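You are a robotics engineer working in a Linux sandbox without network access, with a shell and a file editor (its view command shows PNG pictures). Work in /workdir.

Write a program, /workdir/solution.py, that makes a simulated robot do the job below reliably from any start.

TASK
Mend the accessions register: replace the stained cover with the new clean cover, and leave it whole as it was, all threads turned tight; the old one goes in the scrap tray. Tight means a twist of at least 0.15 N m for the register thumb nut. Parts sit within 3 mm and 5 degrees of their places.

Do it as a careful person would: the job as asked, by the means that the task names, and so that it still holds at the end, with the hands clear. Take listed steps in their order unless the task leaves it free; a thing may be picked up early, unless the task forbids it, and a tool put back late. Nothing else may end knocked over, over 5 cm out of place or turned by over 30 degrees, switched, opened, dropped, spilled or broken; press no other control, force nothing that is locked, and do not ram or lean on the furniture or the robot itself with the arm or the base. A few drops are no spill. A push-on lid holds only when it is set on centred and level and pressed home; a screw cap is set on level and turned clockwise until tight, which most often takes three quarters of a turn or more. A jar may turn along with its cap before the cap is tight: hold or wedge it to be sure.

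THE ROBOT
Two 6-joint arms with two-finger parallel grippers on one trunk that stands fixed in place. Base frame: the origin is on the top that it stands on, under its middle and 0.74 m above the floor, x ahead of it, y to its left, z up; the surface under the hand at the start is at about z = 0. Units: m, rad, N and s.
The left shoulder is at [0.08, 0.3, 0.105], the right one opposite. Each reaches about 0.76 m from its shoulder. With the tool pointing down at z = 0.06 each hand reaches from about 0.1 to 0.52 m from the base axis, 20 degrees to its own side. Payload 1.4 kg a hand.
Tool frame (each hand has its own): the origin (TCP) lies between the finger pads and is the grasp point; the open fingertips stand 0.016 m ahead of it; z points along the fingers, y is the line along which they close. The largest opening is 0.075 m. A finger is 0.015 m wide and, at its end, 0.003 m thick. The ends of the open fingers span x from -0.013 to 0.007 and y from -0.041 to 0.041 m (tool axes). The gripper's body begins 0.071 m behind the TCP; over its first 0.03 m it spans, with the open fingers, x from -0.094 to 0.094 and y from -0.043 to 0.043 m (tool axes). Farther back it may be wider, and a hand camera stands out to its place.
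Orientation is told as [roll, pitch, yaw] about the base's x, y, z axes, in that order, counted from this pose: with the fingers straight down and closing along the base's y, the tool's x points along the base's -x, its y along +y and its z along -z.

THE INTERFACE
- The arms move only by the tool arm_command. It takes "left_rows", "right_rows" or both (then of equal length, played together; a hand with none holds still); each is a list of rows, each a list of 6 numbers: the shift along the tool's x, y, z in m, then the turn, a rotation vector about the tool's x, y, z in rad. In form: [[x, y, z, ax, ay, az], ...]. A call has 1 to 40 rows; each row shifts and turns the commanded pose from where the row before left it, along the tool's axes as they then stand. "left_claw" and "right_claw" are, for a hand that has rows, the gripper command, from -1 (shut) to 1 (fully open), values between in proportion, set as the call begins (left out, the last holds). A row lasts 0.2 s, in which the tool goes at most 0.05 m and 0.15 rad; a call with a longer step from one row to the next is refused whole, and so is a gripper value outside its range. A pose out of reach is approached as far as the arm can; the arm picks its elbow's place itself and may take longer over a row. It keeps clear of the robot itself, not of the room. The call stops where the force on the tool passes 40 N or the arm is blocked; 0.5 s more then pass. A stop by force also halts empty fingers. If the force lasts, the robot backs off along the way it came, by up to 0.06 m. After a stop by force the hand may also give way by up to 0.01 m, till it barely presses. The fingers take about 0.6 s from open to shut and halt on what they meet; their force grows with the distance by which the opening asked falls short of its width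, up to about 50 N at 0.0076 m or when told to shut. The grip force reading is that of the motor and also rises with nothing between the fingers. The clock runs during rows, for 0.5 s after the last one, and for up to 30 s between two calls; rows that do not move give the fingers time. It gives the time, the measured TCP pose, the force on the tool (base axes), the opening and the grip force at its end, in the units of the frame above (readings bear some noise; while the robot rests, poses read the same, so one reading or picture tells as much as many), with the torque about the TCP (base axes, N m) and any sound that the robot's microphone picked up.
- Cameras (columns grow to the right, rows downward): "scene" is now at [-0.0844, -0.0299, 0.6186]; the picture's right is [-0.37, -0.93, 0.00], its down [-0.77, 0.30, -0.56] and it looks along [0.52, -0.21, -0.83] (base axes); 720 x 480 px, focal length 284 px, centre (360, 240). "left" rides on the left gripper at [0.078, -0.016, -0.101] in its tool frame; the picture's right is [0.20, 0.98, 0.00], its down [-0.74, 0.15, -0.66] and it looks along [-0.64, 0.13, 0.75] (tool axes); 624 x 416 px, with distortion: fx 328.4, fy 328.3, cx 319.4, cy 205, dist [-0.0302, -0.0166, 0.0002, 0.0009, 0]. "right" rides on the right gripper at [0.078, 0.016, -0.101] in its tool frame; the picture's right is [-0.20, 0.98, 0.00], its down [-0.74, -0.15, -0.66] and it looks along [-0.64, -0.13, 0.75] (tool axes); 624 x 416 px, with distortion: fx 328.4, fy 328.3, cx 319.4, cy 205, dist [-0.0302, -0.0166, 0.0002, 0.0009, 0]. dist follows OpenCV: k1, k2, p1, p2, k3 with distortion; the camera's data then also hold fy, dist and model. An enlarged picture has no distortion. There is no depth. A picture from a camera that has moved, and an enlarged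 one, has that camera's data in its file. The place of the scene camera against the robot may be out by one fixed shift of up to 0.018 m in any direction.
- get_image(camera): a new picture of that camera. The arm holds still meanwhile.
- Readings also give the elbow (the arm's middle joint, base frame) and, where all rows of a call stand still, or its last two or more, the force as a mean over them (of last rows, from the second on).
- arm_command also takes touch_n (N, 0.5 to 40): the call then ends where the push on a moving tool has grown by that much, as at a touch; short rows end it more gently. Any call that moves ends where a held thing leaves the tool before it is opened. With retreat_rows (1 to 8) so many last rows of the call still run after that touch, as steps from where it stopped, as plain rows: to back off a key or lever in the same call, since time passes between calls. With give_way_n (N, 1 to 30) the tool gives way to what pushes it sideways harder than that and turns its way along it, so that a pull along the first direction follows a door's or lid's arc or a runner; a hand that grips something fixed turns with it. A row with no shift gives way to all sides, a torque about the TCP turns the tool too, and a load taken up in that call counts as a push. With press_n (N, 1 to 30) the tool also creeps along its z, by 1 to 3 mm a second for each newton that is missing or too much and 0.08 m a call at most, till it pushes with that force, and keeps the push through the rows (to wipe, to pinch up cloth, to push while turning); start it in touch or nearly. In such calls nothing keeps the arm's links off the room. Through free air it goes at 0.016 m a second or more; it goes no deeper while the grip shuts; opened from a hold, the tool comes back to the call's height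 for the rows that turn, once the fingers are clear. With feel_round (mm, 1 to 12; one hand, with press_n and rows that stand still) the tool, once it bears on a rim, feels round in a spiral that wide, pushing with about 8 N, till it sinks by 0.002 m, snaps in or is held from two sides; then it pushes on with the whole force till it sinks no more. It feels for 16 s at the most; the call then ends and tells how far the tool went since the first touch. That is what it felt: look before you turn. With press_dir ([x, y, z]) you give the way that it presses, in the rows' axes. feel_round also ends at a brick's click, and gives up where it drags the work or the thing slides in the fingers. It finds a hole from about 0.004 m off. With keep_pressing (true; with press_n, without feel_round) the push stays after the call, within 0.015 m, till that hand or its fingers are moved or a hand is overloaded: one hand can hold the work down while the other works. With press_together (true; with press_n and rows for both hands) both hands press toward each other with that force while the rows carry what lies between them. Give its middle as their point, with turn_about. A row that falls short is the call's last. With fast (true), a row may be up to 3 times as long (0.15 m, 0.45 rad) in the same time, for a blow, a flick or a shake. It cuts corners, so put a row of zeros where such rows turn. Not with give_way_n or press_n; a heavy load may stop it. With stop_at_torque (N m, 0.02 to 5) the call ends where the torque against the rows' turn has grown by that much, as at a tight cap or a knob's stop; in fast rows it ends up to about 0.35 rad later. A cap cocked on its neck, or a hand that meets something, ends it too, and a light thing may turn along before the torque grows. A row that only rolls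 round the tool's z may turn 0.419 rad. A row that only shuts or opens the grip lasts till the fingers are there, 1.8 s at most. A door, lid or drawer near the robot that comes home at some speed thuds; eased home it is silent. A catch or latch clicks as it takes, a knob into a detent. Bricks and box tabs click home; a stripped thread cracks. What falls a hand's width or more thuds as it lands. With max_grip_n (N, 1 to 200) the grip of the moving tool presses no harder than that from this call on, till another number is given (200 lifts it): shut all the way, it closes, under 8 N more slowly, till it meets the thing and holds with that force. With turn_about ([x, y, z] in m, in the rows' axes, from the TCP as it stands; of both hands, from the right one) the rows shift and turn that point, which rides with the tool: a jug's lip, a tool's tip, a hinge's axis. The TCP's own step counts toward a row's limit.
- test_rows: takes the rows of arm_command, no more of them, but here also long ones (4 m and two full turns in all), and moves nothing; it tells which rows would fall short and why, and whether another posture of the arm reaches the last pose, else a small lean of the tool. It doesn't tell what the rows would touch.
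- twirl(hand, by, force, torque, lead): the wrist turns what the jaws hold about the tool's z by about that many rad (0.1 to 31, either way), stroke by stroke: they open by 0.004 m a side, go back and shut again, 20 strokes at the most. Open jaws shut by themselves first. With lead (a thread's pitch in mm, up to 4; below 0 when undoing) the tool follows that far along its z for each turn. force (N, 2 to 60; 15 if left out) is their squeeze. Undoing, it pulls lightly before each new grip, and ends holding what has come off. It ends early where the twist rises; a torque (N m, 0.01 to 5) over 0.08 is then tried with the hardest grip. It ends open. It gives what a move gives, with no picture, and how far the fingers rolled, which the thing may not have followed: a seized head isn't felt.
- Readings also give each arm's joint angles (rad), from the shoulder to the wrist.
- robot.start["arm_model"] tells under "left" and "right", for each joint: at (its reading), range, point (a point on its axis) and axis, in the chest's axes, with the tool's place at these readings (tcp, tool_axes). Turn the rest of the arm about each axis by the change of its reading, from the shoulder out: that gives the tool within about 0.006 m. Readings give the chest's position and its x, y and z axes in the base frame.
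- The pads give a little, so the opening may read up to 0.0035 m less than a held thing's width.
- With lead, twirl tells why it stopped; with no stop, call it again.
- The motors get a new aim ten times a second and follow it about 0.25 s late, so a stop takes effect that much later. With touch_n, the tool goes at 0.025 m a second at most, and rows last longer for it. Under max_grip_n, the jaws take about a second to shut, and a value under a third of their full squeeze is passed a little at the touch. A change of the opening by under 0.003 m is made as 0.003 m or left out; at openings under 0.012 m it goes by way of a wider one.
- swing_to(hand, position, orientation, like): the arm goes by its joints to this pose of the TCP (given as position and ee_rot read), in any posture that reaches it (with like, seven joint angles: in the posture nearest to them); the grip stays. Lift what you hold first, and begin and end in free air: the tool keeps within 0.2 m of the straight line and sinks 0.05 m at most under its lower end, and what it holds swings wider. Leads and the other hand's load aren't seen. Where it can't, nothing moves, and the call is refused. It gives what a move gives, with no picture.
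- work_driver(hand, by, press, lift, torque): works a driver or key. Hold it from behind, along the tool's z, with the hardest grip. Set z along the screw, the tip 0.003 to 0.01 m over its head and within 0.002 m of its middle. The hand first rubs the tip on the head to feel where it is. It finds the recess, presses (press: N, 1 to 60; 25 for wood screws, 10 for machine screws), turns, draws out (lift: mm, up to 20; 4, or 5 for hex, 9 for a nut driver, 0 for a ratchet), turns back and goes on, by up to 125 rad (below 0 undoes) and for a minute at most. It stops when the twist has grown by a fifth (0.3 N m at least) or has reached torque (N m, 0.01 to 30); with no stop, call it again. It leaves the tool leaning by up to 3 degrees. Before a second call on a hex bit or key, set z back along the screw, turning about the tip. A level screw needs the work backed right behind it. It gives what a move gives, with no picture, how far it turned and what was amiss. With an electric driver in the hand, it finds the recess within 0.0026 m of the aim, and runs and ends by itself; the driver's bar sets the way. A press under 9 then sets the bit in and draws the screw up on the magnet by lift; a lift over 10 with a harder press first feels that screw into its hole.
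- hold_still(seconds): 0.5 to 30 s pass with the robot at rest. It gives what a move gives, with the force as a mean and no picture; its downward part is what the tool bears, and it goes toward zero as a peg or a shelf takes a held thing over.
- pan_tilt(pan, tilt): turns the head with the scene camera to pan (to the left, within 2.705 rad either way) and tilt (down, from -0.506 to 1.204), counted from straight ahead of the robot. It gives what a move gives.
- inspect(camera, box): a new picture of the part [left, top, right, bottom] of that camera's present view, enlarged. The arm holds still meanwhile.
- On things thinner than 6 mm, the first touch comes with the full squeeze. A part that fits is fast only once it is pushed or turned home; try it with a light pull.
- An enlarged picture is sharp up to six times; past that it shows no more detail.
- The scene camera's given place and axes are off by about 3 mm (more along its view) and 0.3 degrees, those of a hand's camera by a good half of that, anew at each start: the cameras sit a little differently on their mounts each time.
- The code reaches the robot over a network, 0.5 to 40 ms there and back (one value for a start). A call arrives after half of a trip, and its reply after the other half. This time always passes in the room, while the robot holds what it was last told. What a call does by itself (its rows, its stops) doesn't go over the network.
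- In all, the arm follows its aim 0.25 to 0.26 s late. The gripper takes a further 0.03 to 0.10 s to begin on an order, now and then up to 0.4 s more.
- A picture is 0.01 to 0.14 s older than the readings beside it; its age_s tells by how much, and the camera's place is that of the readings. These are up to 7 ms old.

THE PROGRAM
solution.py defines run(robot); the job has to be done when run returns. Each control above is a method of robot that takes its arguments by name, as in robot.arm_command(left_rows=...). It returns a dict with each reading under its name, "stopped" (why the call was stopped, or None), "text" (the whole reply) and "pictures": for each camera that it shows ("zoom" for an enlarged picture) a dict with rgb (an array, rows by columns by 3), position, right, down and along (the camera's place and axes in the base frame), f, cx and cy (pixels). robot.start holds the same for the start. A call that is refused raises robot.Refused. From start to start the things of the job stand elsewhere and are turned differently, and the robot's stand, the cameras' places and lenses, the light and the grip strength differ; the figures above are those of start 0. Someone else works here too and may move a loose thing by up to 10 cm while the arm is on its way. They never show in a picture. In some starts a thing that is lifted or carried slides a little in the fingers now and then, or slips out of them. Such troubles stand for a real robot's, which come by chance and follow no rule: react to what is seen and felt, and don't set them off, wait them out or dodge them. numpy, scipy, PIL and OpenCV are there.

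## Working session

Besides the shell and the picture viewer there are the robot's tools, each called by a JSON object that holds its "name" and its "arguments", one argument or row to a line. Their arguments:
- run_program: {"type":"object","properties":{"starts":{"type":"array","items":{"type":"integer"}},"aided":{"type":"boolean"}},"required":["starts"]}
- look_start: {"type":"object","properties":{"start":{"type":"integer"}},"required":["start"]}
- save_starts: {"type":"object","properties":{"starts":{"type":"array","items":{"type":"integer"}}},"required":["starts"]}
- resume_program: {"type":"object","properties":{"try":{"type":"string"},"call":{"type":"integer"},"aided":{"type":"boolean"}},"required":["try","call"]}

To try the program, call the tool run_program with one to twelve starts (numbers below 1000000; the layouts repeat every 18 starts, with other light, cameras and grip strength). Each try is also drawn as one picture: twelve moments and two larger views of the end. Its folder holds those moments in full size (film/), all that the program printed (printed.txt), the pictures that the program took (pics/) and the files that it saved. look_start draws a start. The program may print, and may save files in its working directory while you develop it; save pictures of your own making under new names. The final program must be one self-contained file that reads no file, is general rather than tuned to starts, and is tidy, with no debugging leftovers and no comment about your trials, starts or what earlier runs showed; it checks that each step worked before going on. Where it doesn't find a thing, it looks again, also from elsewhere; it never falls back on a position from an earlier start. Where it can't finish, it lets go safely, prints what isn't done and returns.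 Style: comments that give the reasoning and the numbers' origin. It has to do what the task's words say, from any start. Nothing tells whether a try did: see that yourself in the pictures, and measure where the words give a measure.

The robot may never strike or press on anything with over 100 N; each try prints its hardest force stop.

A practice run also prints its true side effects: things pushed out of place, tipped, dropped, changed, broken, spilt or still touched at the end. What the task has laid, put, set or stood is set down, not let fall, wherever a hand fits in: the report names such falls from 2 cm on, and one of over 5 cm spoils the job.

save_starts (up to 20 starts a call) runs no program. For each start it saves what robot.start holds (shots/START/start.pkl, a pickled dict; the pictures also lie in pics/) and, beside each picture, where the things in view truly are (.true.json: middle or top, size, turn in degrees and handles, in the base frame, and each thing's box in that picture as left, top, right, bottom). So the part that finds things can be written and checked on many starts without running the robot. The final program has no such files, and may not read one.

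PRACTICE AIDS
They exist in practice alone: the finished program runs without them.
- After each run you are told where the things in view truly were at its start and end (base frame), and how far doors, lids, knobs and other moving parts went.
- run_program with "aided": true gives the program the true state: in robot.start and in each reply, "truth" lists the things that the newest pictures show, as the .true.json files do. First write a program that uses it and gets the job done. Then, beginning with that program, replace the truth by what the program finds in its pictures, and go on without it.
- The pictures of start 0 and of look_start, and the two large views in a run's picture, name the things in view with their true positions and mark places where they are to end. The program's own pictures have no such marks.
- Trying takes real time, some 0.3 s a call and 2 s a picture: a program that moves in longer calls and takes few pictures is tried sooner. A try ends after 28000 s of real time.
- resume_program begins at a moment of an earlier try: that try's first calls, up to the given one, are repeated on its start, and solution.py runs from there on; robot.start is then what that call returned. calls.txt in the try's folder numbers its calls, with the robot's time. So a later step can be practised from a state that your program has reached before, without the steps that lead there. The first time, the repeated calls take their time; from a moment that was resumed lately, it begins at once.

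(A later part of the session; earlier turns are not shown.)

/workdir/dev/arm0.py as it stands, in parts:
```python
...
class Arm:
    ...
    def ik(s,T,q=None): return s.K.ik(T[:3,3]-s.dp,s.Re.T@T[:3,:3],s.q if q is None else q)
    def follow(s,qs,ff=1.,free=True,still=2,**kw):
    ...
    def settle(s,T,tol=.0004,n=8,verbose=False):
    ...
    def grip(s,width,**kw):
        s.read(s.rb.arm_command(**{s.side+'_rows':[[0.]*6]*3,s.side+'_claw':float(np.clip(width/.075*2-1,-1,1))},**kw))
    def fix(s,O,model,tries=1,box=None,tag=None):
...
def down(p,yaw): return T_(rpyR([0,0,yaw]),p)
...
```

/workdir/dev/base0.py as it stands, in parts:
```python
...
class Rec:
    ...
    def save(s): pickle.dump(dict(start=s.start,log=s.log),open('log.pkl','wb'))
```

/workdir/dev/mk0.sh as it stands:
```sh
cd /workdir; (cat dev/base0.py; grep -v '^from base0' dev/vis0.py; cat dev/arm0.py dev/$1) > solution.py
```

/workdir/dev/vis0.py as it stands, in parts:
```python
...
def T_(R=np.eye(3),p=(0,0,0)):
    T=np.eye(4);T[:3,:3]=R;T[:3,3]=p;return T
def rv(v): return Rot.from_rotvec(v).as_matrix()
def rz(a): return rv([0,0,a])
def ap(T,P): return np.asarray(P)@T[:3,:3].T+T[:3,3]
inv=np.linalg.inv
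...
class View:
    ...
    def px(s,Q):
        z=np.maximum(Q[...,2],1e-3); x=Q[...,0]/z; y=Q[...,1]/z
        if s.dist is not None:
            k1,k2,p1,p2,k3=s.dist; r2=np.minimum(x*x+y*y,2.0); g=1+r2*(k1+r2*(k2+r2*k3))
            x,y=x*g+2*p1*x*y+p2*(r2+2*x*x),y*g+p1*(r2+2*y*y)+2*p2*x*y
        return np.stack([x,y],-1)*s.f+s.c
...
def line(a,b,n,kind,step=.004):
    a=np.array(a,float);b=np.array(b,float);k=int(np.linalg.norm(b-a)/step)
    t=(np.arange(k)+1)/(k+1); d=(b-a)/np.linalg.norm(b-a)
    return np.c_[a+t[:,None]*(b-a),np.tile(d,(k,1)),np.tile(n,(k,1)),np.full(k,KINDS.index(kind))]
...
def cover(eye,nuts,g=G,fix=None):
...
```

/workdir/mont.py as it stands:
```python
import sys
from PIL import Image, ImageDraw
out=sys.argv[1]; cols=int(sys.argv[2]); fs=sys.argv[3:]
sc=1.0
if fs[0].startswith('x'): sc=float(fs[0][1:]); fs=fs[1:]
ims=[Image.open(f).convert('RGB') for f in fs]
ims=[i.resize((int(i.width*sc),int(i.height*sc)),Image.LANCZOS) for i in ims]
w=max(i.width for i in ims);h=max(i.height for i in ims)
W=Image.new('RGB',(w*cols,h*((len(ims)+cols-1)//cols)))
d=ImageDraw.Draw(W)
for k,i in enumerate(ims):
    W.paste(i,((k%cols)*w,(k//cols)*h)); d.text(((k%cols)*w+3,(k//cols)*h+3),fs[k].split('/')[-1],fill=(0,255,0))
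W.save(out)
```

View /workdir/tmp/a.png

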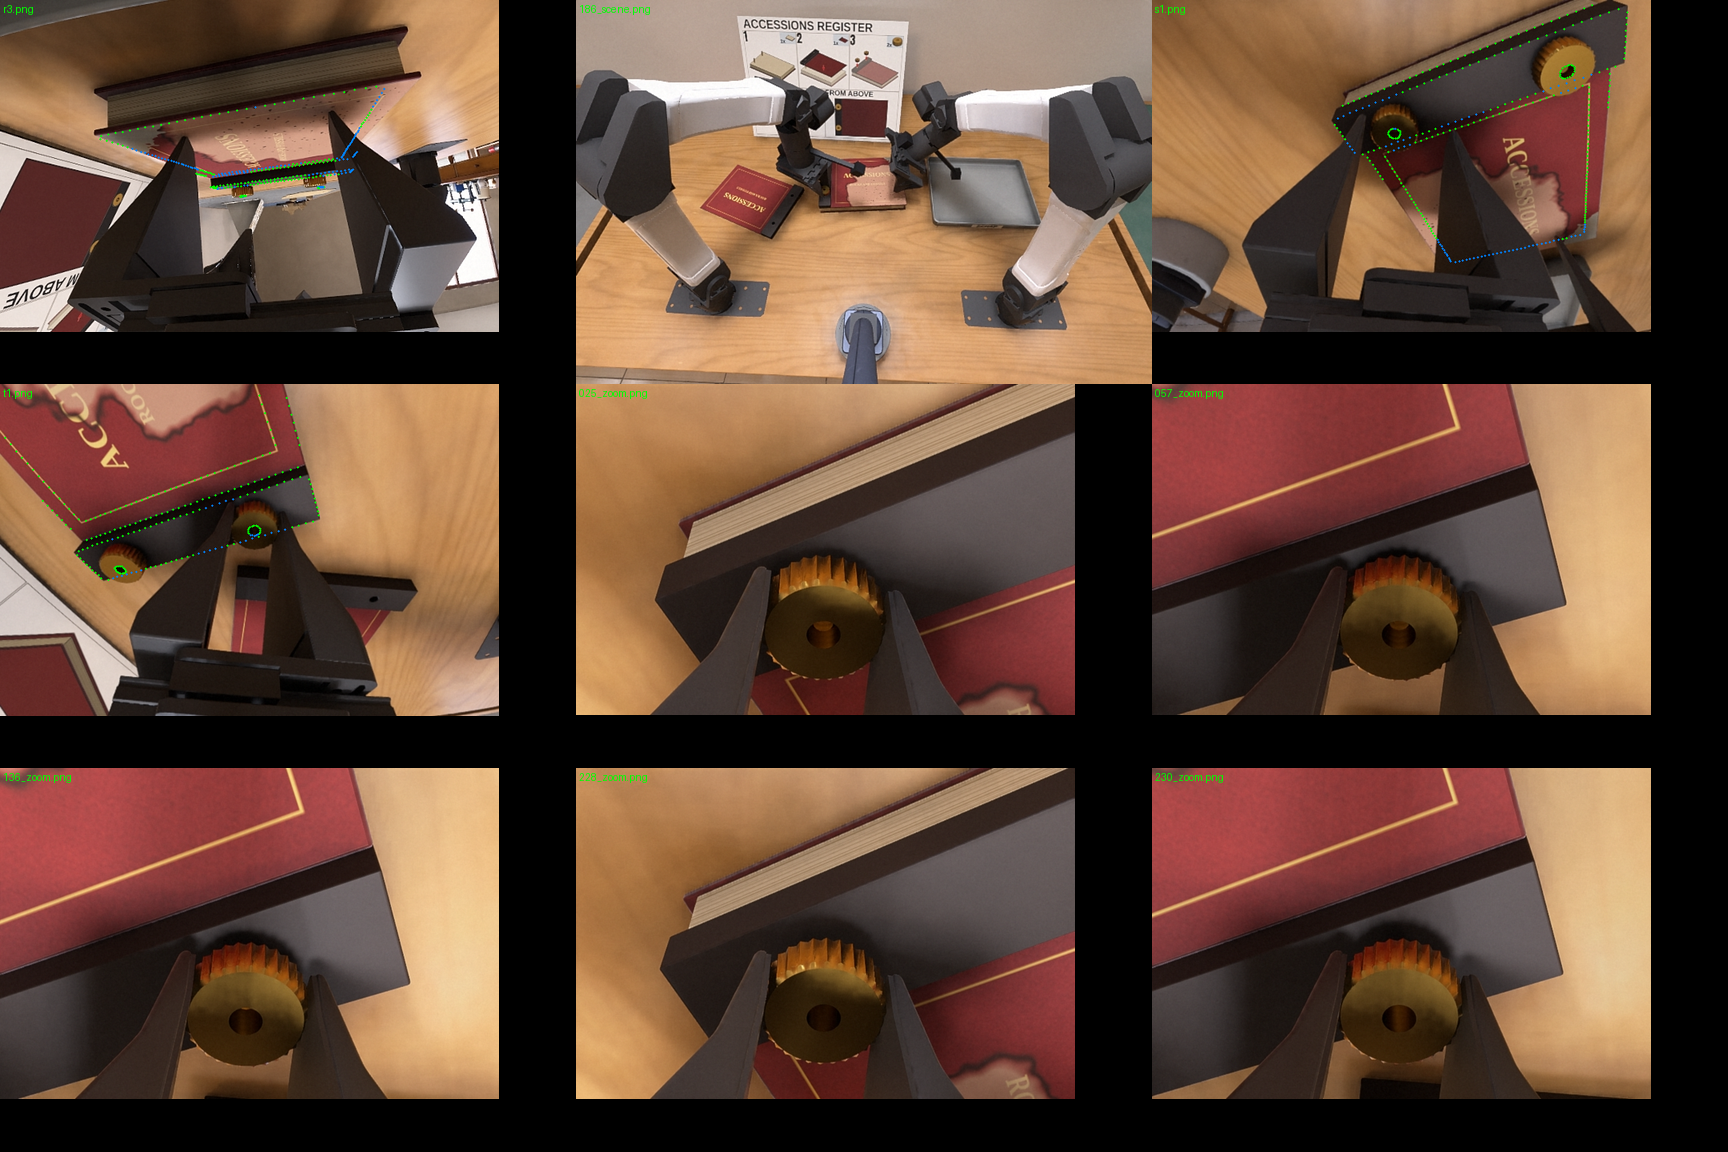

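```bash
cd /workdir && tail -3 runs/007_start2/calls.txt && cat > dev/e5.py <<'EOF'
def run(robot):
    np.set_printoptions(precision=3,suppress=True,linewidth=200)
    print(list(robot.start.keys()))
    import os; print(os.getcwd(), os.path.exists('/workdir/runs/007_start2/log.pkl'))
    rb=Rec(robot)
    try: go(rb)
    finally: rb.save()
def tr(r): return [(t['name'][-6:],t['centre'],t['yaw'],t['tilt']) for t in r['truth'] if 'nut' in t['name'] or 'acc' in t['name']]
def st(a,tag):
    r=a.r;s=a.side;print(tag,'p',a.T[:3,3]*1e3,'q',a.q,'raw',a.raw*1e3,'F',r.get(s+'_mean force'),'M',r[s+'_moment'],'w',a.width,r[s+'_gripper_force'],r['stopped'],[k for k in r if 'sound' in k or 'hear' in k],flush=True)
def go(rb):
    a=Arm(rb,'left');O=T_(rz(np.radians(-85)),[.35,.0195,.022]);reg=lambda eye:cover(eye,True)
    a.Re=rv(np.radians([3,0,-2.8]));a.dp=np.array([.005,.004,-.001]);a.slack=a.band*[1,-1,1,-1,1,-1]
    a.fix(O,reg,5,tag='a')
    nut=ap(O,[-.091,-.0423,0]);y0=-1.5-.3;y1=1.4;z=.036+.016+.003+.006
    for k in range(8):
        T=down([*nut[:2],z],y0);a.line(T,step=.005);a.settle(T,tol=.0012,n=3);a.fix(O,reg,tag=f's{k}');a.settle(T,tol=.0012,n=2)
        a.grip(0,max_grip_n=40);st(a,'grip');P=a.T
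        n=24;qs=[a.q];R=a.T[:3,:3];ya=np.arctan2(-R[1,0],-R[0,0])
        for i in range(1,n+1): qs.append(a.ik(down(P[:3,3]+[0,0,.0005*i/n],ya+(y1-ya)*i/n),qs[-1]))
        a.follow(qs[1:],free=False);st(a,'end');print(tr(rb.inspect(camera='left',box=[200,60,440,220])));a.fix(O,reg,tag=f't{k}')
        P=a.T;a.line(T_(p=[0,0,.005])@P,step=.002,free=False);st(a,'pull');print(tr(rb.inspect(camera='left',box=[200,60,440,220])))
        up=a.T[2,3]-P[2,3]
        if up>.0035:
            a.line(T_(p=[0,0,.02])@P,step=.002);st(a,'off');print(tr(rb.inspect(camera='left',box=[200,60,440,220])))
            a.line(T_(p=[0.0,.0,.03])@P);rb.get_image(camera='left')
            a.line(T_(p=[-0.0,-.03,.01])@P);rb.inspect(camera='left',box=[200,0,440,160])
            v=View(rb.get_image(camera='scene')['pictures']['scene']);u=v.px(ap(inv(v.T),nut+[0,0,.02]));rb.inspect(camera='scene',box=[int(u[0]-30),int(u[1]-20),int(u[0]+30),int(u[1]+20)])
            return
        a.line(P,free=False)
        a.grip(.045);a.slack=np.clip(a.slack,-a.band,a.band)
        qs=[a.q];z+=.0005
        for i in range(1,n+1): qs.append(a.ik(down([*nut[:2],z+.003],y1+(y0-y1)*i/n),qs[-1]))
        a.follow(qs[1:])
EOF
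bash dev/mk0.sh e5.py
```

```text
200 289.1 s get_image
201 290.8 s arm_command
202 297.0 s arm_command
```

{"name": "resume_program", "arguments": {
  "try": "007_start2",
  "call": 202,
  "aided": true
}}

```text
start 2: the program ran to its end; ended at 320 s after 22 calls; force stops 0; side effects: register old is still touched; register nut0 is still touched; picture: runs/008_start2/film.png
truly, at the start (base frame, m): accessions register middle [0.347, 0.01, 0.023], turned -85.0 degrees; clean cover middle [0.299, 0.289, 0.007], turned 69.0 degrees; register thumb nut middle [0.297, 0.097, 0.042], turned -85.0 degrees; register thumb nut middle [0.38, 0.105, 0.042], turned -85.0 degrees; stained cover middle [0.347, 0.01, 0.029], turned -85.0 degrees; scrap tray top [0.34, -0.28, 0.004], turned -90.0 degrees; scrap tray middle [0.34, -0.28, 0.012], turned -90.0 degrees; register leaflet middle [0.604, 0.128, 0.133], turned -91.0 degrees
truly, at the end (base frame, m): accessions register middle [0.35, 0.02, 0.023], turned -85.0 degrees; clean cover middle [0.299, 0.289, 0.007], turned 69.0 degrees; register thumb nut middle [0.302, 0.087, 0.058], turned 129.0 degrees; register thumb nut middle [0.385, 0.114, 0.042], turned -85.0 degrees; stained cover middle [0.351, 0.02, 0.029], turned -85.0 degrees; scrap tray top [0.34, -0.28, 0.004], turned -90.0 degrees; scrap tray middle [0.34, -0.28, 0.012], turned -90.0 degrees; register leaflet middle [0.604, 0.128, 0.133], turned -91.0 degrees
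['stopped', 'text', 'time', 'left_position', 'left_ee_rot', 'left_wrist_force', 'left_mean force', 'left_moment', 'left_width', 'left_gripper_force', 'left_joint angles', 'left_elbow', 'right_position', 'right_ee_rot', 'right_wrist_force', 'right_mean force', 'right_still pressing with', 'right_moment', 'right_width', 'right_gripper_force', 'right_joint angles', 'right_elbow', "left joints allow a turn about the tool's z of", 'chest position', 'chest axes', 'head pan, tilt', 'truth', 'pictures', 'arm_model']
/workdir/runs/008_start2 True
fix a 213 325 0.36 dp [ 4.9  3.7 -0.9] w [ 2.92  0.17 -2.67] tcp in obj [-86.9 -38.9  44.2]
fix s0 227 327 0.38 dp [4.2 2.4 0.5] w [ 3.03 -0.04 -3.21] tcp in obj [-87.8 -41.6  40.7]
grip p [299.842 107.48   61.276] q [ 0.788  0.204  1.848  1.043  1.533 -0.956] raw [-10.947  16.754 -14.959 -18.802 -13.29   10.586] F [2.39, -3.91, 0.87] M [0.04, 0.03, 0.02] w 0.0235 38.4 None []
end p [303.842 102.98   65.476] q [0.537 0.051 2.029 1.006 1.519 1.992] raw [  7.123 -21.122  25.941   1.933   5.758  12.242] F [4.0, -0.64, 1.22] M [-0.04, -0.03, -0.08] w 0.0235 38.6 None []
[('gister', [0.35, 0.02, 0.023], -85.0, 0), ('mb nut', [0.301, 0.107, 0.049], 130.0, 2), ('mb nut', [0.385, 0.114, 0.042], -85.0, 0)]
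fix t0 197 234 0.26 dp [ 0.6  5.1 -5. ] w [ 2.99  0.49 -2.84] tcp in obj [-90.2 -42.1  38. ]
pull p [300.563 104.794  65.808] q [0.54  0.052 2.004 1.035 1.519 2.001] raw [  4.602 -32.535 -11.778   6.918   5.493   3.054] F [0.71, 1.0, -2.8] M [-0.09, -0.04, -0.03] w 0.0235 37.9 None []
[('gister', [0.35, 0.02, 0.023], -85.0, 0), ('mb nut', [0.301, 0.106, 0.054], 130.0, 1), ('mb nut', [0.385, 0.114, 0.042], -85.0, 0)]
off p [301.863 105.894  83.708] q [0.534 0.033 1.952 1.099 1.518 1.997] raw [ -5.866 -31.904  -7.744   3.63   -3.993 -18.016] F [-0.01, -0.16, -3.3] M [-0.04, -0.06, 0.03] w 0.0235 38.6 None []
[('gister', [0.35, 0.02, 0.023], -85.0, 0), ('mb nut', [0.301, 0.106, 0.072], 130.0, 2), ('mb nut', [0.385, 0.114, 0.042], -85.0, 0)]
```

```bash
cd /workdir; R=runs/008_start2; ls $R/pics/*.png; python3 mont.py tmp/a.png 2 $(ls $R/pics/*_zoom.png) $(ls $R/pics/*_left.png | tail -1)
```

```text
runs/008_start2/pics/235_left.png
runs/008_start2/pics/241_left.png
runs/008_start2/pics/246_zoom.png
runs/008_start2/pics/247_left.png
runs/008_start2/pics/249_zoom.png
runs/008_start2/pics/252_zoom.png
runs/008_start2/pics/254_left.png
runs/008_start2/pics/256_zoom.png
runs/008_start2/pics/257_scene.png
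runs/008_start2/pics/258_zoom.png
```

View /workdir/tmp/a.png

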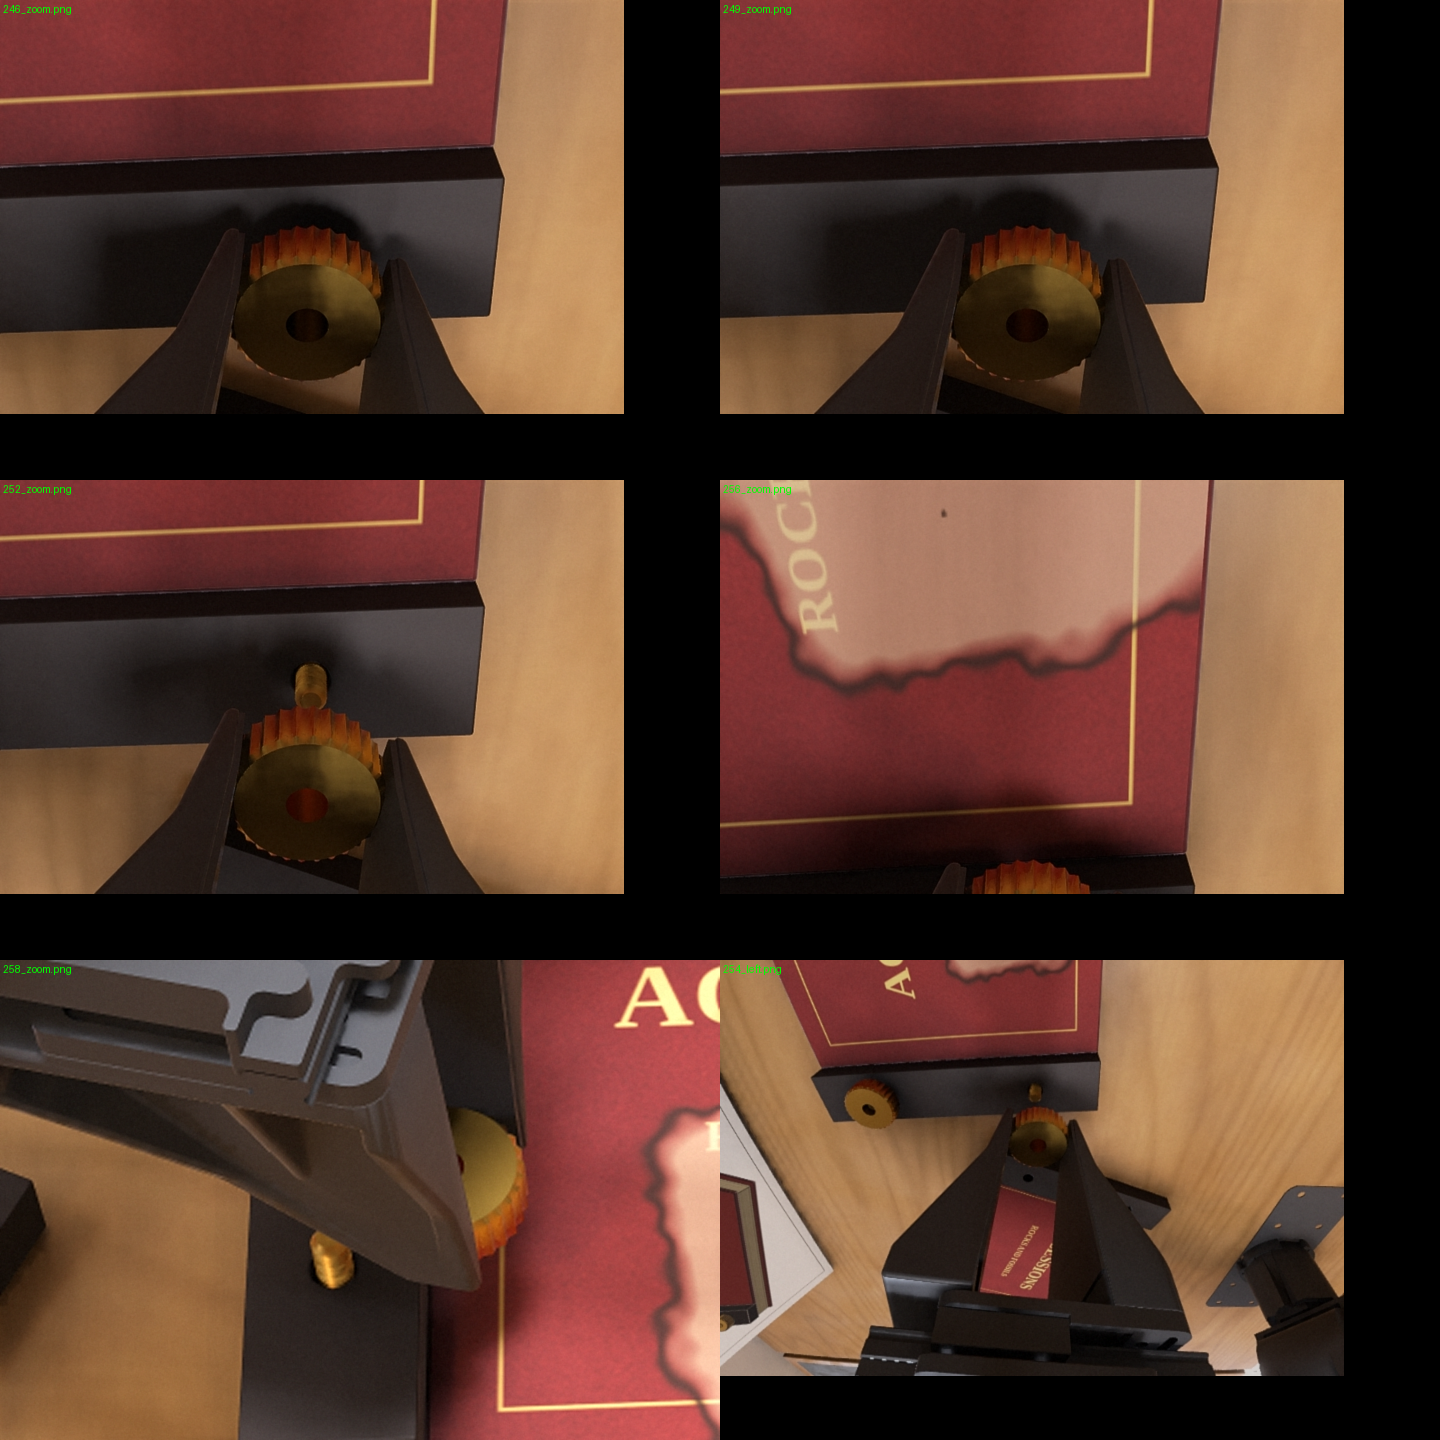

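```bash
cd /workdir; for r in runs/00[3-8]*; do echo $r; ls -l --time-style=full-iso $r | awk '{print $7,$9}' | sort | sed -e 's/\.[0-9]* / /' | tr '\n' ' ' | cut -c1-900; echo; done; ls -l --time-style=full-iso runs/007_start2/pics | head -5
```

```text
runs/003_start2
  00:00:00 calls.txt 00:00:00 film.png 03:15:53 solution.py 03:16:09 pics 03:16:10 printed.txt 03:16:15 film 

runs/004_start2
  00:00:00 calls.txt 00:00:00 film.png 03:20:47 solution.py 03:20:47 printed.txt 03:22:45 pics 03:22:45 log.pkl 03:22:51 film 

runs/005_start2
  00:00:00 calls.txt 00:00:00 film.png 03:34:38 solution.py 03:34:41 a.png 03:34:44 b0.png 03:34:51 b1.png 03:34:58 b2.png 03:35:05 b3.png 03:35:22 c.png 03:35:26 d.png 03:36:15 e0.png 03:36:19 e1.png 03:36:23 e2.png 03:36:27 e3.png 03:36:28 pics 03:36:28 printed.txt 03:36:28 log.pkl 03:36:52 film 

runs/006_start2
  00:00:00 calls.txt 00:00:00 film.png 03:40:10 solution.py 03:40:10 printed.txt 03:40:10 pics 03:43:55 log.pkl 03:44:03 film 

runs/006_start7
  00:00:00 calls.txt 00:00:00 film.png 03:40:10 solution.py 03:40:10 printed.txt 03:40:10 pics 03:43:54 log.pkl 03:44:03 film 

runs/007_start2
  00:00:00 calls.txt 00:00:00 film.png 03:48:22 solution.py 03:48:27 r.png 03:48:29 r2.png 03:48:37 r3.png 03:48:44 a.png 03:48:57 a1.png 03:49:09 s0.png 03:50:19 t0.png 03:50:40 s1.png 03:51:06 t1.png 03:51:29 s2.png 03:51:53 t2.png 03:52:15 s3.png 03:52:43 t3.png 03:52:59 s4.png 03:53:24 t4.png 03:53:45 s5.png 03:54:10 t5.png 03:54:30 s6.png 03:54:54 t6.png 03:55:13 s7.png 03:55:36 t7.png 03:55:55 s8.png 03:56:17 t8.png 03:56:37 s9.png 03:56:59 t9.png 03:57:19 s10.png 03:57:41 t10.png 03:57:59 s11.png 03:58:20 pics 03:58:20 t11.png 03:58:33 printed.txt 03:58:33 log.pkl 03:59:03 film 

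runs/008_start2
  00:00:00 calls.txt 00:00:00 film.png 04:03:17 solution.py 04:12:10 a.png 04:12:19 s0.png 04:12:43 t0.png 04:12:54 printed.txt 04:13:02 pics 04:13:02 log.pkl 04:13:41 film 

total 25364
-rw-r--r-- 1 agent agent    273 1970-01-01 00:00:00.000000000 +0000 000_left.json
-rw-r--r-- 1 agent agent 343900 1970-01-01 00:00:00.000000000 +0000 000_left.png
-rw-r--r-- 1 agent agent    277 1970-01-01 00:00:00.000000000 +0000 000_right.json
-rw-r--r-- 1 agent agent 326027 1970-01-01 00:00:00.000000000 +0000 000_right.png
```

```bash
cd /workdir; ls; ls dev runs; wc -l dev/*; cat dev/mk0.sh; cat dev/base0.py
```

```text
dev
mont.py
pics
runs
shots
solution.py
start0
tmp
dev:
a1.py
a2.py
a3.py
a4.py
a5.py
a6.py
a7.py
arm0.py
base0.py
e1.py
e2.py
e3.py
e4.py
e5.py
mk0.sh
plot.py
vis0.py

runs:
002_start1
003_start2
004_start2
005_start2
006_start2
006_start7
007_start2
008_start2
   13 dev/a1.py
   23 dev/a2.py
   25 dev/a3.py
   53 dev/a4.py
   33 dev/a5.py
   17 dev/a6.py
   21 dev/a7.py
   71 dev/arm0.py
   44 dev/base0.py
   25 dev/e1.py
   24 dev/e2.py
   21 dev/e3.py
   36 dev/e4.py
   34 dev/e5.py
    1 dev/mk0.sh
   18 dev/plot.py
   84 dev/vis0.py
  543 total
cd /workdir; (cat dev/base0.py; grep -v '^from base0' dev/vis0.py; cat dev/arm0.py dev/$1) > solution.py
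import numpy as np, pickle, cv2
from scipy.spatial.transform import Rotation as Rot
D=np.diag([-1.,1,-1])
def rpyR(rpy): return Rot.from_euler('xyz',rpy).as_matrix()@D
def pose(r,h):
    return np.array(r[h+'_position']), rpyR(r[h+'_ee_rot'])
def rows_to(p0,R0,p1,R1,step=0.04,ang=0.13,n=1):
    rv=Rot.from_matrix(R0.T@R1).as_rotvec()
    n=int(max(n,np.ceil(np.linalg.norm(p1-p0)/step),np.ceil(np.linalg.norm(rv)/ang)))
    rows=[];R=R0
    for i in range(n):
        rows.append(list(R.T@(p1-p0)/n)+list(rv/n)); R=R@Rot.from_rotvec(rv/n).as_matrix()
    return [[float(x) for x in r] for r in rows]
class Kin:
    def __init__(s,m):
        k=[0,1,3,4,5,6]
        s.k=k; s.at=np.array(m['at'])[k]; s.pt=np.array(m['point'])[k]+[0,0,.105]; s.ax=np.array(m['axis'])[k]
        s.ax/=np.linalg.norm(s.ax,axis=1)[:,None]
        s.tcp=np.array(m['tcp'])+[0,0,.105]; u,_,v=np.linalg.svd(np.array(m['tool_axes']).T); s.R=u@v
    def fk(s,q):
        R=np.eye(3);t=np.zeros(3);P=[];A=[]
        for i in range(6):
            P.append(R@s.pt[i]+t);A.append(R@s.ax[i])
            r=Rot.from_rotvec(s.ax[i]*(q[i]-s.at[i])).as_matrix()
            t=t+R@(s.pt[i]-r@s.pt[i]);R=R@r
        p=R@s.tcp+t
        J=np.array([np.r_[np.cross(a,p-o),a] for o,a in zip(P,A)]).T
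        return p,R@s.R,J
    def ik(s,p,R,q):
        q=np.array(q,float)
        for _ in range(30):
            a,B,J=s.fk(q); e=np.r_[p-a,Rot.from_matrix(R@B.T).as_rotvec()]
            d=np.linalg.solve(J,e); q+=d*min(1,.5/max(abs(d).max(),1e-9))
            if abs(d).max()<1e-8: break
        return q
class Rec:
    def __init__(s,robot): s.robot=robot; s.log=[]; s.start=robot.start; s.note={}
    def __getattr__(s,name):
        def f(**kw):
            r=getattr(s.robot,name)(**kw)
            s.log.append(dict(name=name,kw=kw,r=r,note=dict(s.note)))
            return r
        return f
    def save(s): pickle.dump(dict(start=s.start,log=s.log),open('log.pkl','wb'))
```

```bash
cd /workdir; cat dev/vis0.py; cat dev/arm0.py
```

```text
from base0 import *
from scipy.ndimage import gaussian_filter1d
def T_(R=np.eye(3),p=(0,0,0)):
    T=np.eye(4);T[:3,:3]=R;T[:3,3]=p;return T
def rv(v): return Rot.from_rotvec(v).as_matrix()
def rz(a): return rv([0,0,a])
def ap(T,P): return np.asarray(P)@T[:3,:3].T+T[:3,3]
inv=np.linalg.inv
def ortho(M):
    u,_,v=np.linalg.svd(M);return u@v
class View:
    def __init__(s,p):
        s.rgb=p['rgb']; s.T=T_(ortho(np.array([p['right'],p['down'],p['along']]).T),p['position'])
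        s.f=np.array([p['f'],p.get('fy',p['f'])]); s.c=np.array([p['cx'],p['cy']])-.5; s.dist=p.get('dist')
        s.img=s.rgb.astype('f4'); s.h,s.w=s.rgb.shape[:2]
    def px(s,Q):
        z=np.maximum(Q[...,2],1e-3); x=Q[...,0]/z; y=Q[...,1]/z
        if s.dist is not None:
            k1,k2,p1,p2,k3=s.dist; r2=np.minimum(x*x+y*y,2.0); g=1+r2*(k1+r2*(k2+r2*k3))
            x,y=x*g+2*p1*x*y+p2*(r2+2*x*x),y*g+p1*(r2+2*y*y)+2*p2*x*y
        return np.stack([x,y],-1)*s.f+s.c
G=dict(bx1=-.077,hx=-.091,hy=.0423,hr=.00365,fx0=-.06485,fx1=.09375,fy=.0639,bz=.003,nr=.0122,nh=.00315,nz=.027)
# kinds: weights on log rgb of the step from inside to outside
W={'gold':(0,1,0),'out':(-.3,1,-.7),'bar':(1,0,-.3),'lip':(-.33,-.33,-.33),'hole':(.33,.33,.33),'nut':(-1,0,.7),'bore':(.5,.5,0)}
KINDS=list(W)
def line(a,b,n,kind,step=.004):
    a=np.array(a,float);b=np.array(b,float);k=int(np.linalg.norm(b-a)/step)
    t=(np.arange(k)+1)/(k+1); d=(b-a)/np.linalg.norm(b-a)
    return np.c_[a+t[:,None]*(b-a),np.tile(d,(k,1)),np.tile(n,(k,1)),np.full(k,KINDS.index(kind))]
def circle(c,r,kind,k=20):
    a=np.arange(k)*2*np.pi/k; n=np.c_[np.cos(a),np.sin(a),0*a]
    return np.c_[np.array(c)+r*n,-n[:,1],n[:,0],0*a,n,np.full(k,KINDS.index(kind))]
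def cover(eye,nuts,g=G,fix=None):
    E=[];z=g['bz'];x0,x1,y=g['fx0'],g['fx1'],g['fy'];b=g['bx1']
    E+=[line((x0,-.064,z),(x0,.064,z),(-1,0,0),'gold'),line((x1,-.064,z),(x1,.064,z),(1,0,0),'gold')]
    for s in (-1,1):
        E.append(line((-.066,s*y,z),(.094,s*y,z),(0,s,0),'gold'))
        if s*eye[1]<.075 or not nuts: E.append(line((-.07,s*.075,z*(s*eye[1]<.075)),(.105 if not nuts else -.04,s*.075,z*(s*eye[1]<.075)),(0,s,0),'out'))
        E.append(line((-.105,s*.075,.014),(-.077,s*.075,.014),(0,s,0),'lip' if s*eye[1]>.075 else 'bar',.003))
        if nuts: E+=[circle((g['hx'],s*g['hy'],g['nz']),g['nh'],'bore')]
        else: E.append(circle((g['hx'],s*g['hy'],.014),g['hr'],'hole'))
    if not nuts: E.append(line((.105,-.075,z*(eye[0]<.105)),(.105,.075,z*(eye[0]<.105)),(1,0,0),'out'))
    E.append(line((-.105,-.075,.014),(-.105,.075,.014),(-1,0,0),'lip' if eye[0]<-.105 else 'bar'))
    E.append(line((b,-.075,.014),(b,.075,.014),(1,0,0),'lip' if eye[0]>-.077 else 'bar'))
    if eye[0]>-.077: E.append(line((b,-.075,z),(b,.075,z),(1,0,0),'bar'))
    if eye[0]<-.105: E.append(line((-.105,-.075,0),(-.105,.075,0),(-1,0,0),'bar'))
    return np.vstack(E)
def measure(v,T,E,reach,mask=None):
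    Q=ap(T,E[:,:3]);u=v.px(Q);t=v.px(ap(T,E[:,:3]+1e-4*E[:,3:6]))-u;t/=np.linalg.norm(t,axis=1)[:,None]+1e-12
    n=np.c_[-t[:,1],t[:,0]]; dn=((v.px(ap(T,E[:,:3]+1e-4*E[:,6:9]))-u)*n).sum(1); n*=np.sign(dn)[:,None]
    k=np.arange(-reach-5,reach+6); prof=0
    for o in (-1.5,0,1.5):
        S=(u[:,None]+k[None,:,None]*n[:,None]+o*t[:,None]).astype('f4')
        prof=prof+cv2.remap(v.img,S[...,0],S[...,1],cv2.INTER_LINEAR,borderMode=cv2.BORDER_REPLICATE)/3
    Wm=np.array([W[x] for x in KINDS])[E[:,9].astype(int)]
    s=(np.sqrt(prof+4)*Wm[:,None]).sum(-1)
    sg=max(1.,np.median(abs(dn))*1e4*.0005)
    r=np.where(E[:,9:10]==0,-gaussian_filter1d(s,sg,order=2,axis=1)*sg*sg*2,gaussian_filter1d(s,1.,order=1,axis=1)*2.5)[:,4:-4]
    peak=(r[:,1:-1]>=r[:,:-2])&(r[:,1:-1]>r[:,2:])
    sc=np.where(peak,r[:,1:-1],0)*(1-.5*(np.arange(-reach,reach+1)/reach)**2)
    i=sc.argmax(1);a=np.arange(len(E));y0,y1,y2=r[a,i],r[a,i+1],r[a,i+2]
    d=i-reach+.5*(y0-y2)/np.minimum(y0-2*y1+y2,-1e-9)
    seen=(Q[:,2]>.02)&(u>3).all(1)&(u[:,0]<v.w-4)&(u[:,1]<v.h-4)
    if mask is not None: seen&=~mask[np.clip(u[:,1].astype(int),0,v.h-1),np.clip(u[:,0].astype(int),0,v.w-1)]
    return u+np.clip(d,-reach,reach)[:,None]*n,n,seen,seen&(sc[a,i]>.45)
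def fit(v,T,model,reaches=(14,10,7,5,3,3),mask=None,sig=(.02,.02,.02,.1,.1,.1),piv=None):
    T0=T.copy();x=np.zeros(6);sig=np.array(sig); piv=T0[:3,3] if piv is None else piv
    def at(x):
        R=rv(x[3:]);return T_(R,piv-R@piv+x[:3])@T0
    for reach in reaches:
        T=at(x);E=model(inv(T)[:3,3]);m,n,seen,ok=measure(v,T,E,reach,mask)
        res=lambda x:((v.px(ap(at(x),E[ok,:3]))-m[ok])*n[ok]).sum(1)
        for it in range(6):
            r=res(x);J=np.array([(res(x+1e-6*e)-r)*1e6 for e in np.eye(6)]).T
            c=max(reach*.6/(1+it*.5),.7);w=1/(1+(r/c)**2)**2/c**2
            H=J.T@(J*w[:,None])+np.diag(sig**-2.);x=x-np.linalg.solve(H,J.T@(w*r)+x/sig**2)
    r=res(x);good=np.zeros(len(E),bool);good[np.where(ok)[0][abs(r)<1.5]]=True
    return at(x),dict(E=E,m=m,n=n,seen=seen,good=good,rms=np.sqrt(np.mean(r[abs(r)<1.5]**2)),sd=np.sqrt(np.diag(inv(H))))
def draw(v,T,info,name=None):
    im=v.rgb.copy();u=v.px(ap(T,info['E'][:,:3]))
    for p,s,g in zip(u,info['seen'],info['good']):
        if s: cv2.circle(im,(int(round(p[0])),int(round(p[1]))),1,(0,255,0) if g else (0,128,255),-1)
    if name: cv2.imwrite(name,im[...,::-1])
    return im
def logR(R): return Rot.from_matrix(R).as_rotvec()
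class Arm:
    def __init__(s,rb,side):
        s.rb=rb;s.side=side;m=rb.start['arm_model'][side];s.K=Kin(m);s.rg=np.array(m['range'])[s.K.k]
        s.band=np.array([9.5,27,21.5,16,15,12.5])*1e-3;s.slack=np.zeros(6);s.q=s.K.at
        s.Re=np.eye(3);s.dp=np.zeros(3);s.read(rb.start)
    def read(s,r):
        p,R=pose(r,s.side);s.r=r;s.Tr=T_(R,p);s.q=s.K.ik(p,R,np.array(r[s.side+'_joint angles'])[s.K.k]);s.width=r[s.side+'_width']
    @property
    def T(s): return T_(s.Re@s.Tr[:3,:3],s.Tr[:3,3]+s.dp)
    def ik(s,T,q=None): return s.K.ik(T[:3,3]-s.dp,s.Re.T@T[:3,:3],s.q if q is None else q)
    def follow(s,qs,ff=1.,free=True,still=2,**kw):
        qs=np.vstack([s.q,qs]);sl=s.slack.copy();cm=[s.q+sl]
        for k in range(1,len(qs)):
            d=qs[k]-qs[k-1]
            new=np.clip(sl+d*40,np.minimum(-s.band*ff,sl),np.maximum(s.band*ff,sl))
            if k==1 and len(qs)>2: cm.append(qs[0]+new)
            sl=new;cm.append(qs[k]+sl)
        rows=[];P=[s.K.fk(q)[:2] for q in cm]
        for a,b in zip(P,P[1:]): rows+=rows_to(*a,*b,step=.045,ang=.14)
        rows+=[[0.]*6]*still;q0=s.q;sl0=s.slack
        for i in range(0,len(rows),40):
            r=s.rb.arm_command(**{s.side+'_rows':rows[i:i+40]},**kw);s.read(r)
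            if r['stopped']: print('STOP',r['stopped']);break
        s.slack=cm[-1]-s.q;s.raw=s.slack.copy()
        if free:
            moved=(abs(s.q-q0)>.003)&(abs(sl)>s.band*ff*.99)&(np.sign(s.q-q0)==np.sign(sl))
            s.slack=np.where(moved,np.sign(sl)*s.band,np.clip(s.slack,-s.band,s.band))
    def line(s,T,step=.03,ang=.12,**kw):
        A=s.T;w=logR(T[:3,:3]@A[:3,:3].T);d=T[:3,3]-A[:3,3]
        n=int(max(1,np.ceil(np.linalg.norm(d)/step),np.ceil(np.linalg.norm(w)/ang)));qs=[s.q]
        for k in range(1,n+1): qs.append(s.ik(T_(rv(w*k/n)@A[:3,:3],A[:3,3]+d*k/n),qs[-1]))
        s.follow(qs[1:],**kw)
    def miss(s,T):
        A=s.T;return np.r_[T[:3,3]-A[:3,3],logR(T[:3,:3]@A[:3,:3].T)]
    def settle(s,T,tol=.0004,n=8,verbose=False):
        for i in range(n):
            e=s.miss(T)
            if verbose: print('   settle',i,np.round(e*1e3,1),np.round((s.ik(T)-s.q)*1e3,1),np.round(s.slack*1e3,1))
            if np.linalg.norm(e[:3])<tol and np.linalg.norm(e[3:])<.01: break
            J=s.K.fk(s.q)[2]*np.array([1,1,1,.06,.06,.06])[:,None];ew=e*[1,1,1,.06,.06,.06]
            best=None
            for m in range(1,64):
                use=np.array([(m>>j)&1 for j in range(6)],bool);d=np.zeros(6);d[use]=np.linalg.lstsq(J[:,use],ew,rcond=None)[0]
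                rev=abs(np.sign(d)*s.band-s.slack)*use
                c=np.sum((J@d-ew)**2)+np.sum((J**2).sum(0)*((.0004*use)**2+(.04*rev)**2))
                if best is None or c<best[0]: best=c,d
            d=best[1];want=np.where(d!=0,np.sign(d)*s.band,s.slack)
            step=d+(want-s.slack)*np.where(abs(want-s.slack)>.004,.9,1)
            s.nudge(step)
        return i
    def nudge(s,step):
        qc=s.q+s.slack;q0=s.q
        s.read(s.rb.arm_command(**{s.side+'_rows':rows_to(*s.K.fk(qc)[:2],*s.K.fk(qc+step)[:2])+[[0.]*6]*2}))
        dq=s.q-q0
        s.slack=np.where((abs(dq)>.002)&(dq*step>0),np.sign(dq)*s.band,np.clip(qc+step-s.q,-s.band,s.band))
    def grip(s,width,**kw):
        s.read(s.rb.arm_command(**{s.side+'_rows':[[0.]*6]*3,s.side+'_claw':float(np.clip(width/.075*2-1,-1,1))},**kw))
    def fix(s,O,model,tries=1,box=None,tag=None):
        pic=s.rb.inspect(camera=s.side,box=box)['pictures']['zoom'] if box else s.rb.get_image(camera=s.side)['pictures'][s.side]
        v=View(pic);C=inv(s.Tr)@v.T;piv=inv(C)[:3,3];Tp=inv(s.T@C)@O;best=None;rng=np.random.default_rng(0)
        for t in range(tries):
            R=rv(rng.normal(size=3)*.04*(t>0));T0=T_(R,piv-R@piv+rng.normal(size=3)*.005*(t>0))@Tp
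            try: T,info=fit(v,T0,model,reaches=(20,14,10,7,5,3,3),piv=piv)
            except Exception: continue
            if best is None or info['good'].sum()>best[1]['good'].sum(): best=T,info
        T,info=best;H=O@inv(T)@inv(C);s.Re=H[:3,:3]@s.Tr[:3,:3].T;s.dp=H[:3,3]-s.Tr[:3,3]
        print('fix',tag,info['good'].sum(),info['seen'].sum(),round(info['rms'],2),'dp',np.round(s.dp*1e3,1),'w',np.round(np.degrees(logR(s.Re)),2),'tcp in obj',np.round(ap(inv(O),H[:3,3])*1e3,1),flush=True)
        if tag: draw(v,T,info,tag+'.png')
def down(p,yaw): return T_(rpyR([0,0,yaw]),p)
def truth(r,name): return [T_(rz(np.radians(t['yaw'])),[*t['centre'][:2],t['foot_top_z'][0]]) for t in r['truth'] if t['name']==name and 'centre' in t]
```

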